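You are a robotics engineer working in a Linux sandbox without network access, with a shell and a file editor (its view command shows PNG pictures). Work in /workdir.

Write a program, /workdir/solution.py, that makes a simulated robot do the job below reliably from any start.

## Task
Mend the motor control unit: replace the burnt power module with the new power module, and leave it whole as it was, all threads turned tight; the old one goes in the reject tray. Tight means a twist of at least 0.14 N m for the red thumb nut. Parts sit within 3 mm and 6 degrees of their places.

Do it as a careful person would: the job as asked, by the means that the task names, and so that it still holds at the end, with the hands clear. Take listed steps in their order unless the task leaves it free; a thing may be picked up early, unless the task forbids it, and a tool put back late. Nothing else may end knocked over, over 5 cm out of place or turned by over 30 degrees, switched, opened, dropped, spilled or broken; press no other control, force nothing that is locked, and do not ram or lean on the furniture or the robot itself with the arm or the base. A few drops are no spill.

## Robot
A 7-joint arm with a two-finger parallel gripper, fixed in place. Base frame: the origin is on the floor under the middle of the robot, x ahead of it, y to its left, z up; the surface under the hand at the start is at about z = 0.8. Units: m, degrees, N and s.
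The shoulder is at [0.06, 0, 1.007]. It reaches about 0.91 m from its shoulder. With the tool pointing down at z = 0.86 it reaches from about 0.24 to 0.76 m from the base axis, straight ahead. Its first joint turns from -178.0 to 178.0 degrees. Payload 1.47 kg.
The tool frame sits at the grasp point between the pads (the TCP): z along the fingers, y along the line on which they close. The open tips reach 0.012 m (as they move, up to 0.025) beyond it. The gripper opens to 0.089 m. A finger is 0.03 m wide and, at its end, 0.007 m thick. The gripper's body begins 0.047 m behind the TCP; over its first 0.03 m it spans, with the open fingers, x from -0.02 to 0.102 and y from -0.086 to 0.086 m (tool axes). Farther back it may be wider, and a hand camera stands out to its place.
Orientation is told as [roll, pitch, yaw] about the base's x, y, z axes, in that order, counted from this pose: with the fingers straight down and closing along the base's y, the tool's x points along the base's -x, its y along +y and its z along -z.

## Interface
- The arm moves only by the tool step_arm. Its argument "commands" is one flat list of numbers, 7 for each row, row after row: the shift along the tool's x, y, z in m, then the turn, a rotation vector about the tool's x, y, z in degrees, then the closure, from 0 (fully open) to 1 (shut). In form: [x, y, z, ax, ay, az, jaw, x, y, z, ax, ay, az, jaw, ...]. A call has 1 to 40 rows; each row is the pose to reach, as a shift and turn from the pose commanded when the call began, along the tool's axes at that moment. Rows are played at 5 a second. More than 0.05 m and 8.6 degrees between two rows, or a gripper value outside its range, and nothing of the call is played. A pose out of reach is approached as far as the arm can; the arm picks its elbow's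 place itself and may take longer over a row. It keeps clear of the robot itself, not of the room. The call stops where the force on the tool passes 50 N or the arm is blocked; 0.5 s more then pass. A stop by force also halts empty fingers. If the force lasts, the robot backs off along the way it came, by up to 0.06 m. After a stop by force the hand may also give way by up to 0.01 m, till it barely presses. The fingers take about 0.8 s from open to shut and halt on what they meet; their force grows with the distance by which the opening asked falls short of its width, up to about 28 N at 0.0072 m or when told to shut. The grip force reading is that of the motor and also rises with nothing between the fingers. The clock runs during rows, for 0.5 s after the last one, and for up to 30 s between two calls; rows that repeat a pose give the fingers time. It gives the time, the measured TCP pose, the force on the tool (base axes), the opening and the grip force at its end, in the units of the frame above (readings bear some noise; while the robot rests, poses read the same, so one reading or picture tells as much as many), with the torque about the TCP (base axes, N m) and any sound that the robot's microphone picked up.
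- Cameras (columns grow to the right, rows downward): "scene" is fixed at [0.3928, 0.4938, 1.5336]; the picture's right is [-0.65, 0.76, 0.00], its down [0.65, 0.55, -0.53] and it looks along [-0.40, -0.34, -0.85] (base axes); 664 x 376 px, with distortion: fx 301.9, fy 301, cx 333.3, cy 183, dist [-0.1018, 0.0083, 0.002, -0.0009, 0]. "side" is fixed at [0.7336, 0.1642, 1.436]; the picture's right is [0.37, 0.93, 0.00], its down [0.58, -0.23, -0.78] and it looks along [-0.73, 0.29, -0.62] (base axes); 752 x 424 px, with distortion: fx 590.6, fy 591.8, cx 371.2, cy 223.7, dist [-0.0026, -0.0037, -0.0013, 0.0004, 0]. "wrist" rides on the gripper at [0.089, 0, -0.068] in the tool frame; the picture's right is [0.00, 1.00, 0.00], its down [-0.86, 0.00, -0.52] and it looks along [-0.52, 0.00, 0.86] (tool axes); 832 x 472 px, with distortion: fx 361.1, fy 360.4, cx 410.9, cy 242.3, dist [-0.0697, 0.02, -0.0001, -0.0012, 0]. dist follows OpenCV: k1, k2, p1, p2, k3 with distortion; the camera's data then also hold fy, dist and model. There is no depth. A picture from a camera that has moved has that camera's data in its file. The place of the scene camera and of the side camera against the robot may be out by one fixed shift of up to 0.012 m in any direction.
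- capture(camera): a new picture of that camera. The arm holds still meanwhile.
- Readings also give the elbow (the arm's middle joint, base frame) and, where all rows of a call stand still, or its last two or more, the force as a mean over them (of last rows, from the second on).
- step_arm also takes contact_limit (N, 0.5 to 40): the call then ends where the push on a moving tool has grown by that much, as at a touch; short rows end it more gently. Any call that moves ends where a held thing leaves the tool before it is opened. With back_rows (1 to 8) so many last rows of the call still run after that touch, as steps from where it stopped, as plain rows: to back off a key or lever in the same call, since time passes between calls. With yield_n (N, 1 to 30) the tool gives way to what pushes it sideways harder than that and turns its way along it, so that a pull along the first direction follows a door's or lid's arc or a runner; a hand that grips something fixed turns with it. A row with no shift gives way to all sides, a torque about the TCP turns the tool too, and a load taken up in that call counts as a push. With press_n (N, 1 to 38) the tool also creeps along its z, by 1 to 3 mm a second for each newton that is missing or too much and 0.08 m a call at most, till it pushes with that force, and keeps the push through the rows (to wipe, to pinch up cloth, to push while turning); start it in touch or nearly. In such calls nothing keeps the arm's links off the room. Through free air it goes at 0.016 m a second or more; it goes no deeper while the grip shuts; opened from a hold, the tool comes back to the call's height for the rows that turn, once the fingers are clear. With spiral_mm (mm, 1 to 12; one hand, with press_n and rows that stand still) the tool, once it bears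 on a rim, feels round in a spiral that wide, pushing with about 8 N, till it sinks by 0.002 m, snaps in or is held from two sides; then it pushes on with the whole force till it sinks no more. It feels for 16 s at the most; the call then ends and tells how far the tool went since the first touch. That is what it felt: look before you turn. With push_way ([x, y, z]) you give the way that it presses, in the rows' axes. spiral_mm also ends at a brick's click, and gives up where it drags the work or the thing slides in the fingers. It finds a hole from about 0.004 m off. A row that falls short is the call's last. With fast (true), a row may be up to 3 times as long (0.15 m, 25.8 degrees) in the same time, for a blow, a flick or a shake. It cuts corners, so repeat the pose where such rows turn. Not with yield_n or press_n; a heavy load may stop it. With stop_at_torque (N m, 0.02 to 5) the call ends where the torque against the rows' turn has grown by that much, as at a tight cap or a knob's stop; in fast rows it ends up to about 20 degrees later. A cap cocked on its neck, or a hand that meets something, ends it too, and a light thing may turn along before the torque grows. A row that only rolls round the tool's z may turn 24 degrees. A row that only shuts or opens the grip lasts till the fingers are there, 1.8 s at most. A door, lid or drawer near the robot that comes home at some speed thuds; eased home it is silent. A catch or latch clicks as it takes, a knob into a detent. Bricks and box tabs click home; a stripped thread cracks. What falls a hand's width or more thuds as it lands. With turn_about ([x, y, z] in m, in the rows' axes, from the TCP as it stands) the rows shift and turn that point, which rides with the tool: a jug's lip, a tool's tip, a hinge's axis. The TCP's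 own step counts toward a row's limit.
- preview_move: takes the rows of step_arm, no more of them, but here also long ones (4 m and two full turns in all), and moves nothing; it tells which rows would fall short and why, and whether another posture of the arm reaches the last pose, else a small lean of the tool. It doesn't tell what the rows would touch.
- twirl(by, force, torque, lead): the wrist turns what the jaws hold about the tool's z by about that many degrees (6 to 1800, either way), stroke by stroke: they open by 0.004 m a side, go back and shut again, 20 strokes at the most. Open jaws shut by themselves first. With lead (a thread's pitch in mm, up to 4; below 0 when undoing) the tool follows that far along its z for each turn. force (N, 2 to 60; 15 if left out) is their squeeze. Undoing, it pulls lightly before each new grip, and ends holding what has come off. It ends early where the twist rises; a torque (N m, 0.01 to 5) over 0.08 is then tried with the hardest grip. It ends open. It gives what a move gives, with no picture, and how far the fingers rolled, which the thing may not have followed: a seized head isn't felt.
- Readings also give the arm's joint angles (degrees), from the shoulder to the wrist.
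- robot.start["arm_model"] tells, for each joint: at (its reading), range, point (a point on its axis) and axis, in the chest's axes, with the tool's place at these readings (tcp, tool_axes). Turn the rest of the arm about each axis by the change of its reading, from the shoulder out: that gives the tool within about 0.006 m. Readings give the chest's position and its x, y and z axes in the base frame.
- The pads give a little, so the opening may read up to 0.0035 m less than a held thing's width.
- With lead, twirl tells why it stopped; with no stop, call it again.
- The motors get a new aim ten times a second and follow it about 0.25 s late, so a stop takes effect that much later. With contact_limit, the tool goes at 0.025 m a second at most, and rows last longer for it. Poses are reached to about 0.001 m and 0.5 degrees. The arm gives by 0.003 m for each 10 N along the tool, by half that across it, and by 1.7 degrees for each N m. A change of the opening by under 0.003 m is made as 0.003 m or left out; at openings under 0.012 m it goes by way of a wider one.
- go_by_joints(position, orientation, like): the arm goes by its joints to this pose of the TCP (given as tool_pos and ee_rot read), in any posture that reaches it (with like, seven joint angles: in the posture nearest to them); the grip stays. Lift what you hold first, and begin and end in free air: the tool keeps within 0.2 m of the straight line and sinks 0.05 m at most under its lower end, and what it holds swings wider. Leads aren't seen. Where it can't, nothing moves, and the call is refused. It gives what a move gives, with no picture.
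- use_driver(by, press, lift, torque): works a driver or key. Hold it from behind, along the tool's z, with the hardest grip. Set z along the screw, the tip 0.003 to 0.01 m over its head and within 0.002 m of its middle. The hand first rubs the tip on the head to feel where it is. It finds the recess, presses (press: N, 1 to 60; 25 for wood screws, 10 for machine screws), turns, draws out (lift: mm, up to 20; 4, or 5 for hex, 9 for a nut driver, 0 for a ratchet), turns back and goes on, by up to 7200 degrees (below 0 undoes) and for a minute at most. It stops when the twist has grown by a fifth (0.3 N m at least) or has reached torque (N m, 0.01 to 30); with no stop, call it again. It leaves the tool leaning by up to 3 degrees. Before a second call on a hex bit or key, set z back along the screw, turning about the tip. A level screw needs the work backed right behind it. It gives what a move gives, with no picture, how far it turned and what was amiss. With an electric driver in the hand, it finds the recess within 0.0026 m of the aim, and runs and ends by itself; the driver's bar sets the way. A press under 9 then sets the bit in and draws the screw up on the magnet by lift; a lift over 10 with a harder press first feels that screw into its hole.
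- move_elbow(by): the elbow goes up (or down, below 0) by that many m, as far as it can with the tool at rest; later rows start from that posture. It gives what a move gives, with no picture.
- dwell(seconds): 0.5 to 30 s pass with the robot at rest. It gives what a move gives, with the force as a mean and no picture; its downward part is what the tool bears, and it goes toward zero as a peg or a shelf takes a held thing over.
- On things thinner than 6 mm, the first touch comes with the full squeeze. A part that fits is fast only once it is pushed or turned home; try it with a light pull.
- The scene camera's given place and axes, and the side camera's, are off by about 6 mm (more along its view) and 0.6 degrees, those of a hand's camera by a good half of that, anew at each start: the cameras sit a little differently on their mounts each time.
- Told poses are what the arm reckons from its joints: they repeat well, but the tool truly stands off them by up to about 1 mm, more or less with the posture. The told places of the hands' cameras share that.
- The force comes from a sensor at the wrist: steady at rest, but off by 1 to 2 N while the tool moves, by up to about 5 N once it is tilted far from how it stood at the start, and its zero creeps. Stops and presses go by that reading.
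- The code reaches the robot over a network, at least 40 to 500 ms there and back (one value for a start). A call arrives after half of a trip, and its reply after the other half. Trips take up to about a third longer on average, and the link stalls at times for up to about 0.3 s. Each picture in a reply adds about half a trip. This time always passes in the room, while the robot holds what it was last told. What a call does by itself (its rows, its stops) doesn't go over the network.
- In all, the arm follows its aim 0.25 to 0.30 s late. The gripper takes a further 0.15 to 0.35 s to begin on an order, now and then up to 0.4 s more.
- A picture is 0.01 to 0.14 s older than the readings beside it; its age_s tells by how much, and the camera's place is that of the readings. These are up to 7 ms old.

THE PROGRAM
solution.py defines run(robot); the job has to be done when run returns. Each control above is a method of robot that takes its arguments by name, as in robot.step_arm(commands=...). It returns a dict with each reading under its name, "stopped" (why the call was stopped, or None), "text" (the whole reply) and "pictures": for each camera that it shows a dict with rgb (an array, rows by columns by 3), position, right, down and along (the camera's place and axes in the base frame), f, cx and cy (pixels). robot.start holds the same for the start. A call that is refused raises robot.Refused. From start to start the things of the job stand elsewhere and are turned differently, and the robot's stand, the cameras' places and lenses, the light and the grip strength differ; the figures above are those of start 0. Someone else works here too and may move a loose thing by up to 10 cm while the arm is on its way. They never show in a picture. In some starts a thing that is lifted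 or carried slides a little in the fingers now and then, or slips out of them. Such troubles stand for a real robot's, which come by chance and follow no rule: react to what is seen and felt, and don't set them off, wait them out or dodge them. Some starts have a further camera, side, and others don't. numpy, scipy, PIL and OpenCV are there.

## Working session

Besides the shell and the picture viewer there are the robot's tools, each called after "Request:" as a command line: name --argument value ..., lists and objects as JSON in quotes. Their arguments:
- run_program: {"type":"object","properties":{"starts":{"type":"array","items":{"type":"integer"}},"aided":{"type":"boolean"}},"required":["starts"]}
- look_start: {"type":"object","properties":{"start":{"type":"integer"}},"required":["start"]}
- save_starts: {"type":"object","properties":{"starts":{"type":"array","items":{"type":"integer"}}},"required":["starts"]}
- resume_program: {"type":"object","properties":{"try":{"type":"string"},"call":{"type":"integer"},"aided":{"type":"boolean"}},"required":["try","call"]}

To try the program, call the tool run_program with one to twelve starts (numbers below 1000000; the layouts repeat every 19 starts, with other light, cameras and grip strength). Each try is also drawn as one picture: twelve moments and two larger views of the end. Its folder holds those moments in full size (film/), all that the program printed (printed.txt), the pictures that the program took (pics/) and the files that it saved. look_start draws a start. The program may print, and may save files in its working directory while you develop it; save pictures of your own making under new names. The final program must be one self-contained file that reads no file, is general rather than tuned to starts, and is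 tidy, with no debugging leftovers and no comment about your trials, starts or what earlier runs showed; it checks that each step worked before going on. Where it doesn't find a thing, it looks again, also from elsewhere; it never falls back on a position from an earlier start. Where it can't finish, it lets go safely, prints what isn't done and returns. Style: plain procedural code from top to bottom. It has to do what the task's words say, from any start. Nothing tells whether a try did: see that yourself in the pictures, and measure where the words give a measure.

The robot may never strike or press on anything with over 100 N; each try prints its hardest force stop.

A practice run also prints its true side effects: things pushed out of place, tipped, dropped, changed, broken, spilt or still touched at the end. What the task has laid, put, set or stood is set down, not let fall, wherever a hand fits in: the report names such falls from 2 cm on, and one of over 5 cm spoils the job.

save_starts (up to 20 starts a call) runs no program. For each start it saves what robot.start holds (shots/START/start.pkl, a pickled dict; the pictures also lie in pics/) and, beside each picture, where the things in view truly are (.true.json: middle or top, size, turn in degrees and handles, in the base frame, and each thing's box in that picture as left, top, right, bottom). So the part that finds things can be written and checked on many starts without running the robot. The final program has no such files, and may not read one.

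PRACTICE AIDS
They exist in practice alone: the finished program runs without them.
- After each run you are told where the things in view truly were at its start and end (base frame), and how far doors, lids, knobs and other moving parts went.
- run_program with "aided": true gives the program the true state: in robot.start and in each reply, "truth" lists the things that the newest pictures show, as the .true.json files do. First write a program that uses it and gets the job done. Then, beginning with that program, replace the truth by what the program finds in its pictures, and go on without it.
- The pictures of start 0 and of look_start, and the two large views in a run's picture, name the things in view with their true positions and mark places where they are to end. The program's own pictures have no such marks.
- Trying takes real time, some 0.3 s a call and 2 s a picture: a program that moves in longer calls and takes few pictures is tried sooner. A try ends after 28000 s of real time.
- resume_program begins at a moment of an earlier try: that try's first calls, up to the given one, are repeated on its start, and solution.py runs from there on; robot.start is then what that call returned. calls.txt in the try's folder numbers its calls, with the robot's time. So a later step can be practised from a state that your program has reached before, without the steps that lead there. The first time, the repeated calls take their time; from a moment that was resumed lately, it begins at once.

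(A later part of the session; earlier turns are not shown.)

View /workdir/v/a.jpg

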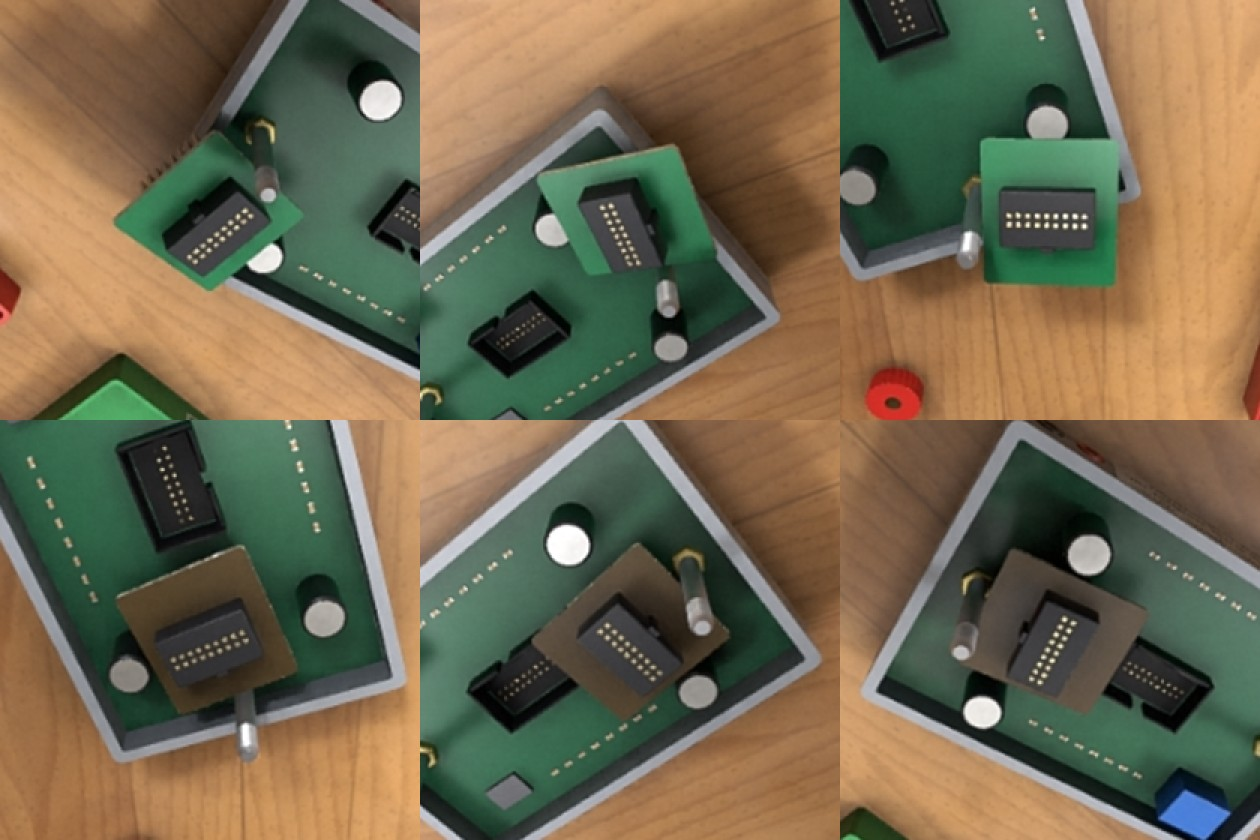

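```bash
cd /workdir && wc -l src/*.py && cat src/1_head.py src/2_shapes.py
```

```text
   84 src/1_head.py
  103 src/2_shapes.py
  311 src/3_vision.py
  183 src/4_arm.py
  257 src/5_find.py
  262 src/6_hand.py
  386 src/7_job.py
   82 src/9_dev.py
 1668 total
"""Swap the burnt power module of the motor control unit for the new one and close the unit again."""
from contextlib import suppress
from functools import reduce

import cv2
import numpy as np
from scipy.optimize import least_squares
from scipy.spatial.transform import Rotation

MM = 0.001
BENCH = 0.8                      # height of the work surface
CLEAR = BENCH + 0.079            # what is carried at this height passes over the closed unit
WIDE = 0.089                     # the jaws' full opening
MOST_LEAN = 56                   # how far the hand may lean when it is just over the bench
STROKE = 120                     # how far the last joint turns to either side
TIGHT = 0.14                     # N m
MAP_CELL = 0.004                 # the fineness of the map of the bench
SHOULDER = np.array([0.06, 0.0, 1.007])
TOOL_DOWN = np.diag([-1.0, 1.0, -1.0])
UP = np.array([0.0, 0.0, 1.0])

state = {}                       # the robot, its last reply, what it was last told, what it holds
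things = {}                      # by name: each thing's part, its pose and, while it is held, its pose in the hand


class Unfinished(Exception):
    """The job cannot go on."""


class Slipped(Exception):
    """The held thing has left the fingers."""


class Stuck(Exception):
    """The held thing does not come along."""


# ---------------------------------------------------------------- geometry
# A pose is a 4 x 4 matrix. Angles are in degrees.

def wrap(angle, period=360):
    return (angle + period / 2) % period - period / 2


def heading(yaw):
    return np.array([np.cos(np.radians(yaw)), np.sin(np.radians(yaw)), 0.0])


def turn(vector):
    return Rotation.from_rotvec(vector, degrees=True).as_matrix()


def make_pose(position, axes=np.eye(3)):
    pose = np.eye(4)
    pose[:3, :3], pose[:3, 3] = axes, position
    return pose


def upright(place, z, yaw):
    return make_pose([place[0], place[1], z], turn(yaw * UP))


def nudged(pose, change):
    """The pose shifted along and turned about its own axes."""
    return pose @ make_pose(change[:3], turn(change[3:6]))


def apply(pose, points):
    return np.asarray(points) @ pose[:3, :3].T + pose[:3, 3]


def yaw_of(pose):
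    return np.degrees(np.arctan2(pose[1, 0], pose[0, 0]))


def tilt_of(pose):
    return np.degrees(np.arccos(np.clip(pose[2, 2], -1, 1)))


def gap(points, place):
    """Level distance of a point, or of many, from a place."""
    return np.linalg.norm(np.asarray(points)[..., :2] - np.asarray(place)[:2], axis=-1)


# ---------------------------------------------------------------- the parts
# Colours are (log red/green, log green/blue, log brightness), which hardly change with the light.
# A shape is a stack of coloured prisms, to find a part, and a set of edges, to measure it.
# Sizes are given in mm, from the middle of the part's underside.

WEIGHTS = np.float32([1.0, 0.7, 0.25])
RED, DARK_RED, TEAL, DARK_TEAL = (1.1, 0.08, 4.6), (1.3, 0.15, 3.9), (-0.5, -0.07, 4.8), (-0.5, 0.0, 4.0)
GREEN, BLUE, BROWN = (-0.6, 0.3, 4.4), (-0.4, -0.7, 4.4), (0.15, 0.2, 4.2)
GREY, DARK_GREY, BLACK, BRASS = (0.0, 0.0, 5.1), (0.05, 0.05, 4.5), (0.0, 0.0, 3.5), (0.15, 0.6, 5.1)
ODD = (0.8, -0.8, 5.0)
REDDER, GREENER, DARKER, AS_SEEN = (1.0, 0, 0), (-1.0, 0, 0), (0, 0, -0.7), (0, 0, 0)
REDDISH, TEALISH = ((0.6, -0.4, 0), (3, 0.45, 9)), ((-2, -0.3, 0), (-0.12, 0.15, 9))
GREENISH, DARKISH = ((-2, 0.08, 0), (-0.12, 1.5, 9)), ((-0.3, -0.3, 0), (0.55, 0.6, 4.3))
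WOODEN = ((0.08, 0.14, 3.5), (0.55, 0.7, 9))


def box(x0, x1, y0, y1):
    return np.array([[x0, y0], [x1, y0], [x1, y1], [x0, y1]], float)


def disc(x, y, radius, corners=32):
    angles = np.arange(corners) * 2 * np.pi / corners
    return np.c_[x + radius * np.cos(angles), y + radius * np.sin(angles)]


def edges(outline, z, contrast, facing=0, margin=0.0, spacing=2.0):
    """Rows of point, direction, facing and the colour contrast of inside over outside.

    With facing 1 a point counts only where the wall on it faces the camera, with -1 only where it doesn't.
    """
    rows = []
    for a, b in zip(outline, np.roll(outline, -1, axis=0)):
        length = np.linalg.norm(b - a)
        way = (b - a) / length
        count = max(1, round((length - 2 * margin) / spacing))
        for k in range(count):
            point = a + way * (length / 2 + (k - (count - 1) / 2) * spacing)
            rows.append([*point * MM, z * MM, *way, 0, facing * way[1], -facing * way[0], 0, *contrast])
    return np.array(rows)


def shape(name, prisms, rims, plane, period, tint=None, blockers=(), **more):
    """plane is the height of the face that shows most, period the turn after which the part looks the same."""
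    outline = prisms[0][0] * MM
    corners = np.array([[x, y, z] for prism in prisms for x, y in prism[0] for z in prism[1:3]]) * MM
    return dict(name=name, prisms=prisms, edges=np.vstack(rims), plane=plane * MM, period=period, tint=tint,
                outline=outline, corners=corners, radius=gap(outline, (0, 0)).max(), top=corners[:, 2].max(),
                blockers=[np.array(b).reshape(3, 2) * MM for b in blockers], **more)


def grasp(point, turns, width, opening, play):
    """Where the TCP goes, the turns of the hand that suit, the jaws' widths, and how the part can slide in them."""
    return dict(point=np.array(point) * MM, turns=turns, width=width * MM, opening=opening * MM,
                play=np.array(play) * [MM, MM, MM, 1, 1, 1])


def module_shape(name, board, sink, cap_side, cap_tops, contrast, tint):
    plate = box(-19, 19, -21, 21)
    prisms = [(plate, 7.4, 9, board, board), (box(-12, 12, -5.5, 5.5), 0, 7.4, BLACK, BLACK)]
    prisms += [(disc(x, -15.5, 3.15), 9, 17.5, top, cap_side) for x, top in zip((-11, 0, 11), cap_tops)]
    prisms += [(box(-11.25, 11.25, -9, 15), 9, 24.5, sink, sink)]
    return shape(name, prisms, [edges(plate, 9, contrast, margin=2, spacing=1.5)], 9, 360, tint,
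                 [(-12.5, 12.5, -10, 16, 9.5, 25), (-15, 15, -19.5, -11.5, 9.5, 18.5)],
                 **grasp((0, 5.5, 36.5), (90, -90), 22, 36, (0.3, 0, 3, 0, 0, 0.3)))


CASE = box(-70, 70, -48, 48)
SLOTS = [box(x - 1.2, x + 1.2, y - 8.75, y + 8.75) for x in range(-35, 36, 7) for y in (-30, 30)]
COVER = shape('cover',
              [(CASE, 0, 26, TEAL, DARK_TEAL)] + [(slot, 26, 26, BLACK, BLACK) for slot in SLOTS]
              + [(box(-24, 24, -6, 6), 26, 42, BLACK, BLACK)],
              [edges(slot, 26, DARKER, margin=1, spacing=5) for slot in SLOTS]
              + [edges(CASE, 26, GREENER, -1, margin=8, spacing=4)], 26, 180, TEALISH,
              [(-25, 25, -7, 7, 27, 43)], **grasp((0, 0, 51.5), (0, 180), 12.8, 30, (2, 1, 3, 1.5, 1.5, 1.5)))
UNIT = shape('unit',
             [(CASE, 0, 26, GREY, DARK_GREY), (box(-66, 66, -44, 44), 26, 26, GREEN, GREEN),
              (box(-56, -36, 23, 38), 26.1, 26.1, BLUE, BLUE)]
             + [(disc(36, y, 6), 26.1, 32, GREY, BLACK) for y in (-30, 30)]
             + [(disc(x, 0, 3), 26.2, 59, GREY, GREY) for x in (-55, 55)],
             [edges(CASE, 26, (0, -1.2, 0.4), margin=6, spacing=3),
              edges(box(-65.8, 65.8, -43.8, 43.8), 26, DARKER, margin=3, spacing=3)], 26, 360, GREENISH)
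MODULE = module_shape('new module', GREEN, GREY, BLUE, [GREY] * 3, GREENER, GREENISH)
BURNT = module_shape('burnt module', BROWN, BLACK, BLACK, [BROWN, BROWN, GREY], AS_SEEN, DARKISH)
NUT = shape('nut',
            [(disc(0, 0, 11), 3, 12, RED, DARK_RED), (disc(0, 0, 7), 0.1, 3, BRASS, BRASS)]
            + [(disc(0, 0, 3), z, z, BROWN, BROWN) for z in (0, 12)],
            [edges(disc(0, 0, 10.8, 48), 3, REDDER, 1), edges(disc(0, 0, 10.8, 48), 12, REDDER, -1),
             edges(disc(0, 0, 3.1, 24), 12, (-0.6, 0, -0.4))], 12, 0, REDDISH,
            **grasp((0, 0, 28), range(0, 360, 15), 21.7, 28.5, (0.5, 0.5, 3, 0, 0, 0)))
STUD = shape('stud', [(disc(0, 0, 3), 0, 7, GREY, GREY)],
             [edges(disc(0, 0, 2.9, 24), 6.3, (1.0, 0, 0.2), -1)], 7, 0)
TRAY = shape('reject tray', [(box(-55, 55, -38, 38), 0, 16, RED, RED)],
             [edges(box(-55, 55, -38, 38), z, REDDER, side, margin=5, spacing=4) for z, side in ((0, 1), (16, -1))],
             8, 180, REDDISH)

STUD_X, STUD_TOP = 0.055, 0.059  # on the unit
SOCKET = np.array([-0.008, 0, 0.0155])
PITCH = 0.001
RESTS = {('cover', 'unit'): 0.026, ('nut', 'cover'): 0.026, ('nut', 'reject tray'): 0.002}
for kind in ('new module', 'burnt module'):
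    RESTS.update({(kind, 'unit'): SOCKET[2], (kind, 'cover'): 0.026, (kind, 'reject tray'): 0.002})
```

```bash
cd /workdir && cat src/4_arm.py src/6_hand.py
```

```text
# ---------------------------------------------------------------- the arm
# An aim is the tool's x, y, z and yaw, and its lean about the base's x and y.

def azimuth(place):
    return np.degrees(np.arctan2(place[1] - SHOULDER[1], place[0] - SHOULDER[0]))


def wrist_at(place, yaw):
    """The angle of the last joint with the tool at that place and yaw."""
    return wrap(azimuth(place) - 180 - yaw)


def yaw_at(place, wrist):
    return azimuth(place) - 180 - wrist


def lean_at(place, z):
    """The least outward lean of the fingers with which the arm reaches the place."""
    for angle in range(45):
        cos, sin = heading(angle)[:2]
        out, up = gap(place, SHOULDER) - 0.076 * cos - 0.247 * sin, z + 0.247 * cos - 0.076 * sin - SHOULDER[2]
        if np.hypot(out, up) < 0.635:
            break
    return angle * heading(azimuth(place) - 90)[:2]


def tool_at(aim):
    return make_pose(aim[:3], turn([aim[4], aim[5], 0]) @ turn(aim[3] * UP) @ TOOL_DOWN)


def aim_of(tool, wrist=0.0):
    """The aim for a tool pose, with the last joint within half a turn of the given angle."""
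    place, axis = tool[:3, 3], np.cross(tool[:3, 2], UP)
    lean = np.degrees(axis / np.sinc(np.arcsin(min(np.linalg.norm(axis), 1)) / np.pi))
    yaw = yaw_of(turn(-lean) @ tool[:3, :3] @ TOOL_DOWN)
    return np.array([*place, yaw_at(place, wrist + wrap(wrist_at(place, yaw) - wrist)), *lean[:2]])


def tool_now():
    reply = state['reply']
    return make_pose(reply['tool_pos'], Rotation.from_euler('xyz', reply['ee_rot'], degrees=True).as_matrix() @ TOOL_DOWN)


def height():
    return state['reply']['tool_pos'][2]


def push():
    """How hard the tool is pushed upward; below 0 it is pulled down."""
    return state['reply']['contact_force'][2]


def reading():
    return aim_of(tool_now(), state['reply']['joint angles'][6])


def carry_height():
    thing = state['held']
    return CLEAR + (apply(thing['hold'], thing['part']['corners'])[:, 2].max() if thing else 0.026)


def play(way, **options):
    """Run rows of (aim, opening of the jaws). Tells whether the tool got to the last of them."""
    start, rows = state['aim'], []
    for aim, opening in way:
        step = np.linalg.inv(tool_at(start)) @ tool_at(aim)
        rows += [*step[:3, 3], *Rotation.from_matrix(step[:3, :3]).as_rotvec(degrees=True), max(1 - opening / WIDE, 0)]
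    reply = state['reply'] = state['robot'].step_arm(commands=[float(value) for value in rows], **options)
    state['aim'], state['opening'] = way[-1]
    arrived = not reply['stopped'] and 'out of reach' not in reply['text']
    if "on the row's line" in reply['text'] and 'press_n' not in options:
        line, done = [(aim - start) / [MM, MM, MM, 1, 1, 1] for aim in (state['aim'], reading())]
        state['aim'] = start + (state['aim'] - start) * np.clip(done @ line / (line @ line + 1e-9), -0.2, 1)
    elif not arrived or 'press_n' in options:
        state['aim'] = reading()
    if state['held'] and reply['gripper_width'] < 0.4 * state['held']['part']['width']:
        raise Slipped
    return arrived


def move(aim, opening=None, step=0.04, rest=0, **options):
    """Go straight to the aim in rows of the given length, and stay there for some more rows."""
    start, change = state['aim'], np.array(aim, float) - state['aim']
    opening = state['opening'] if opening is None else opening
    only_rolls = np.allclose([*change[[0, 1, 2, 4, 5]], *start[4:]], 0)
    count = max(1, np.ceil(np.linalg.norm(change[:3]) / step),
                np.ceil(np.linalg.norm(change[3:]) / (23.5 if only_rolls else 7.6)))
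    way = [(start + change * min(k / count, 1), opening) for k in range(1, int(count) + 1 + rest)]
    return all(play(way[k:k + 40], **options) for k in range(0, len(way), 40))


def at_height(aim, z):
    return np.r_[aim[:2], z, aim[3:]]


def move_z(z, **options):
    return move(at_height(state['aim'], z), **options)


def rise(z, **options):
    """Go up into free air, where the reading tells again what the arm was last told."""
    if z > state['aim'][2] + 0.001:
        move_z(z, **options)
    error = np.linalg.inv(tool_at(state['aim'])) @ tool_now()
    if np.linalg.norm(error[:3, 3]) > 0.002 or Rotation.from_matrix(error[:3, :3]).magnitude() > 0.02:
        state['aim'] = reading()


def travel(aim, opening=None):
    """Go up, across and down to an aim in free air."""
    level = max(aim[2], carry_height())
    for _ in range(3):
        rise(carry_height())
        if (level == aim[2] or move(at_height(aim, level), opening)) and move(aim, opening, rest=1):
            return
    raise Unfinished('the arm cannot get to %s' % np.round(aim[:3], 2))


def over(place, z, wrist=None):
    """The aim above a place, by default with the last joint as it is."""
    if wrist is None:
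        wrist = np.clip(yaw_at(state['aim'], 0) - state['aim'][3], -STROKE, STROKE)
    return np.array([place[0], place[1], z, yaw_at(place, wrist), *lean_at(place, z)])


def settle(aim):
    """Go to a nearby aim and trim away what the arm falls short of it."""
    move(aim, step=0.02, rest=1)
    for _ in range(3):
        error = aim[:2] - tool_now()[:2, 3]
        if np.hypot(*error) < 0.0007:
            break
        move(state['aim'] + [*0.8 * error, 0, 0, 0, 0], rest=1)


def set_jaws(opening):
    play([(state['aim'], opening)])


def roll_rows(wrist, opening, lead=0.0):
    """Rows that turn the last joint to an angle, following a thread of the given pitch."""
    start = state['aim']
    by = yaw_at(start, wrist) - start[3]
    count = max(1, int(np.ceil(abs(by) / 23.5)))
    return [(start + np.array([0, 0, lead * by / 360, by, 0, 0]) * k / count, opening) for k in range(1, count + 1)]


def touch_down(expected, force=2.5, below=0.008, step=0.002):
    """Lower the tool until it bears on something. Gives the height there, or None if it meets nothing."""
    if state['aim'][2] > expected + 0.016:
        move_z(expected + 0.012, step=0.01, contact_limit=force + 2)
    last = np.inf
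    for _ in range(6):
        if move_z(expected - below, step=step, contact_limit=force):
            return None
        if abs(height() - expected) < 0.002 or last - height() < 0.0007:
            break
        last = height()
    return height()


def press(force, rows=12, **options):
    """Push down where the tool stands. Tells whether something snapped home."""
    play([(state['aim'], state['opening'])] * rows, press_n=force, **options)
    return 'snap' in state['reply']['text'].partition('heard')[2]


def ease_off():
    """Take back what is left of a push, and give way to what is left of it sideways."""
    if np.linalg.norm(state['reply']['contact_force']) > 3:
        press(1, 10, yield_n=1)


def comes_free():
    """Try the held thing with a light pull; if it holds fast, go back."""
    aim, z, before = state['aim'], height(), push()
    if move_z(aim[2] + 0.004, step=0.001, rest=2, contact_limit=3 + max(before, 0)):
        if height() > z + 0.002 and push() > min(before, 0) - 2.5:
            return True
    move(aim)
    return False


# ---------------------------------------------------------------- taking and putting

def grip_pose(part, angle):
    """The tool in the part's frame, turned by the angle against it."""
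    return make_pose(part['point'], turn(angle * UP) @ TOOL_DOWN)


def grasp_aim(thing, angle):
    aim = aim_of(thing['pose'] @ grip_pose(thing['part'], angle))
    lean = lean_at(aim, aim[2] + 0.04)
    if lean.any():
        aim[4:] = lean
        aim[2] += 0.02 * np.radians(np.linalg.norm(lean))
    return aim


def hand_points(opening):
    """Points on the outside of the fingers and on the underside of the camera, in the tool's frame."""
    fingers = [[x, side * (opening / 2 + out), z] for x in np.linspace(-0.015, 0.015, 5) for side in (-1, 1)
               for out, z in ((0, 0.025), (0.009, 0.025), (0.016, 0.008), (0.03, -0.017), (0.05, -0.017))]
    return np.array(fingers + [[x, y, -0.047] for x in (0.07, 0.1) for y in (-0.03, 0, 0.03)])


def clearance(tool, opening, obstacles):
    """How far the hand stays from the obstacles, up to 0.01 m."""
    room = [0.01]
    for other in obstacles:
        points = apply(np.linalg.inv(other['pose']) @ tool, hand_points(opening)) / MM
        for outline, _, top, _, _ in other['part']['prisms']:
            beyond = np.c_[outline.min(axis=0) - points[:, :2], points - [*outline.max(axis=0), top]]
            room.append(beyond.max(axis=1).min() * MM)
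    return min(room)


def best_turns(thing, goal, wrist):
    """The turns of the hand, first those that keep the fingers clear and suit the last joint here and at the goal."""
    beside = [other for other in others(thing) if distance_to(other, thing['pose'][:3, 3]) > 0]

    def cost(angle):
        aim = grasp_aim(thing, angle)
        room = clearance(tool_at(aim), thing['part']['opening'], beside)
        here = wrist_at(aim, aim[3])
        there = 0 if goal is None else wrist_at(goal[:3, 3], yaw_of(goal) + angle)
        return max(abs(here - wrist), abs(there)) + 1000 * (abs(here) > 145) - 15000 * room

    return sorted(thing['part']['turns'], key=cost)


def hole(side):
    """Where a stud comes through the cover."""
    return apply(things['cover']['pose'], [side * STUD_X, 0, 0.026])


def note_stud(nut):
    """A nut that is seen at a stud may be caught on its thread."""
    for side in (-1, 1):
        if things['cover']['on_unit'] and gap(nut['pose'][:3, 3], hole(side)) < 0.008:
            nut.update(on_unit=True, side=side)


def take_hold(thing, goal=None, wrist=0):
    """Close the fingers on a thing, wherever it now stands, and note how it sits in them."""
    part, hindered = thing['part'], 0
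    for _ in range(12):
        locate(thing)
        if thing['fallen']:
            hindered += not stand_up(thing, hindered)
            continue
        if part is NUT and not thing['on_unit']:
            note_stud(thing)
        turns = best_turns(thing, goal, wrist)
        angle = turns[3 * (hindered // 2) % len(turns)]
        before = grasp_aim(thing, angle)
        travel(at_height(before, before[2] + 0.035), part['opening'])
        view = look()
        if not still_there(view, thing):
            continue
        if part is NUT and thing['on_unit']:
            pose = recognise(view, thing, thing['pose'])
            if pose is None:
                thing['on_unit'] = False
                continue
            thing['pose'] = pose
        aim = grasp_aim(thing, angle)
        if gap(aim, before) > 0.006:
            continue
        settle(at_height(aim, aim[2] + 0.02))
        move_z(aim[2], step=0.005, contact_limit=4)
        if height() < aim[2] + 0.003 or move_z(aim[2], step=0.003, contact_limit=4):
            set_jaws(0)
            if abs(state['reply']['gripper_width'] - part['width']) < 0.003:
                return note_hold(thing, angle)
            set_jaws(max(part['opening'], state['reply']['gripper_width'] + 0.008))
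        hindered += 1
        thing['fallen'] = not thing['on_unit']
    raise Unfinished('the %s cannot be gripped' % part['name'])


def note_hold(thing, angle):
    """The fingers centre and square the part; the rest comes from the picture, while its height is still known."""
    part, view = thing['part'], look()
    x, _, z = apply(np.linalg.inv(view['tool']) @ thing['pose'], part['point'])
    pose = view['tool'] @ make_pose([x, 0, z]) @ np.linalg.inv(grip_pose(part, angle))
    fitted, share = fit([view], part, pose, [MM, MM, 0, 0, 0, 0.3 * bool(part['period'])], (5, 3, 2))
    thing['hold'] = thing['first_hold'] = np.linalg.inv(view['tool']) @ (fitted if share > 0.5 else pose)
    state['held'] = thing


def slide(view):
    """Measure the held thing anew. Gives how far it has slid in the fingers since it was gripped."""
    thing = state['held']
    start = view['tool'] @ thing['first_hold']
    pose, share = max((fit([dict(view, load=[])], thing['part'], nudged(start, [0, 0, -drop, 0, 0, 0]),
                           thing['part']['play'], (6, 3, 2)) for drop in (0, 0.003, 0.007)),
                      key=lambda result: result[1])
    if share < 0.45:
        return np.inf
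    thing['hold'] = np.linalg.inv(view['tool']) @ pose
    return np.linalg.norm(pose[:3, 3] - start[:3, 3])


def lift():
    """Raise the held thing straight up, gently at first."""
    aim = state['aim']
    if not move_z(aim[2] + 0.012, step=0.003, contact_limit=5):
        move(aim, step=0.003)
        raise Stuck
    state['held']['on_unit'], aim = False, state['aim']
    lean = lean_at(aim, carry_height())
    move(np.r_[aim[:2], max(carry_height(), aim[2]), aim[3], lean if lean.any() else aim[4:]], step=0.012)


def aim_for(goal):
    """The aim that brings the held thing to a pose, as level as the arm's reach allows."""
    thing = state['held']
    aim = aim_of(goal @ np.linalg.inv(thing['hold']))
    lean = lean_at(aim, carry_height())
    if lean.any():
        aim[4:] = lean
        aim[:3] += goal[:3, 3] - (tool_at(aim) @ thing['hold'])[:3, 3]
        aim[2] += 0.7 * thing['part']['radius'] * np.radians(np.linalg.norm(lean))
    return aim


def carry_over(place, yaw=None):
    """Carry the held thing over a place, by default without turning the last joint. Gives the aim for putting it there."""
    if yaw is None:
        yaw = yaw_of(tool_at(over(place, CLEAR)) @ state['held']['hold'])
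    aim = aim_for(upright(place, place[2], yaw))
    travel(at_height(aim, carry_height()))
    return aim


def let_go(thing):
    state['held'] = None
    set_jaws(state['reply']['gripper_width'] + 0.012 if thing['fallen'] else thing['part']['opening'])
    move_z(state['aim'][2] + 0.02, step=0.007)


def release(z):
    """Let go of the held thing, which now stands at height z."""
    thing = state['held']
    pose = tool_now() @ thing['hold']
    thing['pose'] = upright(pose[:3, 3], z, yaw_of(pose))
    let_go(thing)


def put_aside(yaw=None):
    """Set the held thing down on a bare place close by."""
    thing = state['held']
    for _ in range(4):
        spot = free_spot(thing)
        aim = carry_over(spot, yaw)
        z = touch_down(aim[2])
        if z is not None and z < aim[2] + 0.011:
            return release(BENCH)
        forget_spot(spot, thing['part']['radius'])
    raise Unfinished('the %s cannot be set down' % thing['part']['name'])


# ---------------------------------------------------------------- standing up what has fallen
# The hand takes the thing from above, carries it to a bare place and leans back to set it down nearer to upright.

def best_lean(hold):
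    """The lean of the hand that brings a thing so held nearest to upright, and the tilt that is then left."""
    tilt, lean = min((tilt_of(turn([0, lean - 180, 0]) @ hold[:3, :3]), lean) for lean in range(-10, MOST_LEAN + 1))
    return lean, tilt


def fallen_grips(thing):
    """Tool poses, each with the width that it grips: the usual grips if they are on top, and pinches across the rim."""
    part, pose = thing['part'], thing['pose']
    grips = [(pose @ grip_pose(part, angle), part['width']) for angle in part['turns'] if tilt_of(pose) < 40]
    centre = apply(pose, np.mean(part['prisms'][0][1:3]) * MM * UP)
    for angle in range(0, 360, 90 if part['period'] else 15):
        across = pose[:3, :3] @ heading(angle)
        if part is not COVER and abs(across[2]) < 0.65:
            front = np.cross(UP, across) / np.linalg.norm(across[:2])
            tool = make_pose(centre, np.c_[front, across, np.cross(front, across)])
            width = 2 * np.max(part['outline'] @ heading(angle)[:2])
            grips += [(nudged(tool, [0, 0, 0, 0, lean, 0]) @ make_pose([-0.003, 0, -0.019]), width)
                      for lean in (-18, -6, 6)]
    for tool, width in grips:
        tool[2, 3] += max(BENCH + 0.0015 - apply(tool, hand_points(width + 0.012))[:, 2].min(), 0)
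    return grips


def stand_up(thing, skipped):
    """Turn a fallen thing toward upright by the best grip but for the skipped ones. Tells whether the grip took."""
    def cost(grip):
        tool, width = grip
        _, tilt = best_lean(np.linalg.inv(tool) @ thing['pose'])
        aim = aim_of(tool)
        return (tilt + 30 * abs(tool[2, 1]) - 3000 * clearance(tool, width + 0.012, others(thing))
                + 0.03 * abs(wrist_at(aim, aim[3])) + 1000 * (abs(wrist_at(aim, aim[3])) > 165))

    grips = sorted(fallen_grips(thing), key=cost)
    if not grips:
        return False
    tool, width = grips[skipped % len(grips)]
    aim, before = aim_of(tool), aim_of(tool @ make_pose([0, 0, -0.04]))
    travel(at_height(before, max(before[2], carry_height() + 0.02)), width + 0.012)
    if move(before, step=0.01, contact_limit=4):
        move(aim, step=0.005, contact_limit=4)
    if np.linalg.norm(tool_now()[:3, 3] - aim[:3]) < 0.006:
        set_jaws(0)
        if abs(state['reply']['gripper_width'] - width) < 0.005:
            thing['hold'] = np.linalg.inv(tool_now()) @ thing['pose']
            state['held'] = thing
            lift()
            lay_down()
            return True
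        set_jaws(max(width, state['reply']['gripper_width']) + 0.012)
    move(before, step=0.01, contact_limit=4)
    return False


def lay_down():
    """Set the held thing down on a bare place, as near to upright as the hand can lean."""
    def room_behind(angle):
        behind = spot + 0.1 * heading(yaw_at(spot, angle))
        return min(distance_to(things[name], behind) for name in ('unit', 'cover'))

    thing = state['held']
    lean, _ = best_lean(thing['hold'])
    points = np.vstack([apply(thing['hold'], thing['part']['corners']), hand_points(state['reply']['gripper_width'])])
    move(over(state['aim'], state['aim'][2]))
    for _ in range(4):
        spot = free_spot(thing)
        wrist = max((-90, 90, -60, 60), key=room_behind) if lean > 20 else None
        aim = over(spot, carry_height(), wrist)
        travel(aim)
        aim[4:] = lean * heading(aim[3] + 90)[:2]
        if move(aim, rest=1):
            expected = BENCH + aim[2] - apply(tool_at(aim), points)[:, 2].min()
            z = touch_down(expected)
            if z is not None and z < expected + 0.011:
                return release(BENCH)
        forget_spot(spot, thing['part']['radius'])
    raise Unfinished('the %s cannot be set down' % thing['part']['name'])
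```

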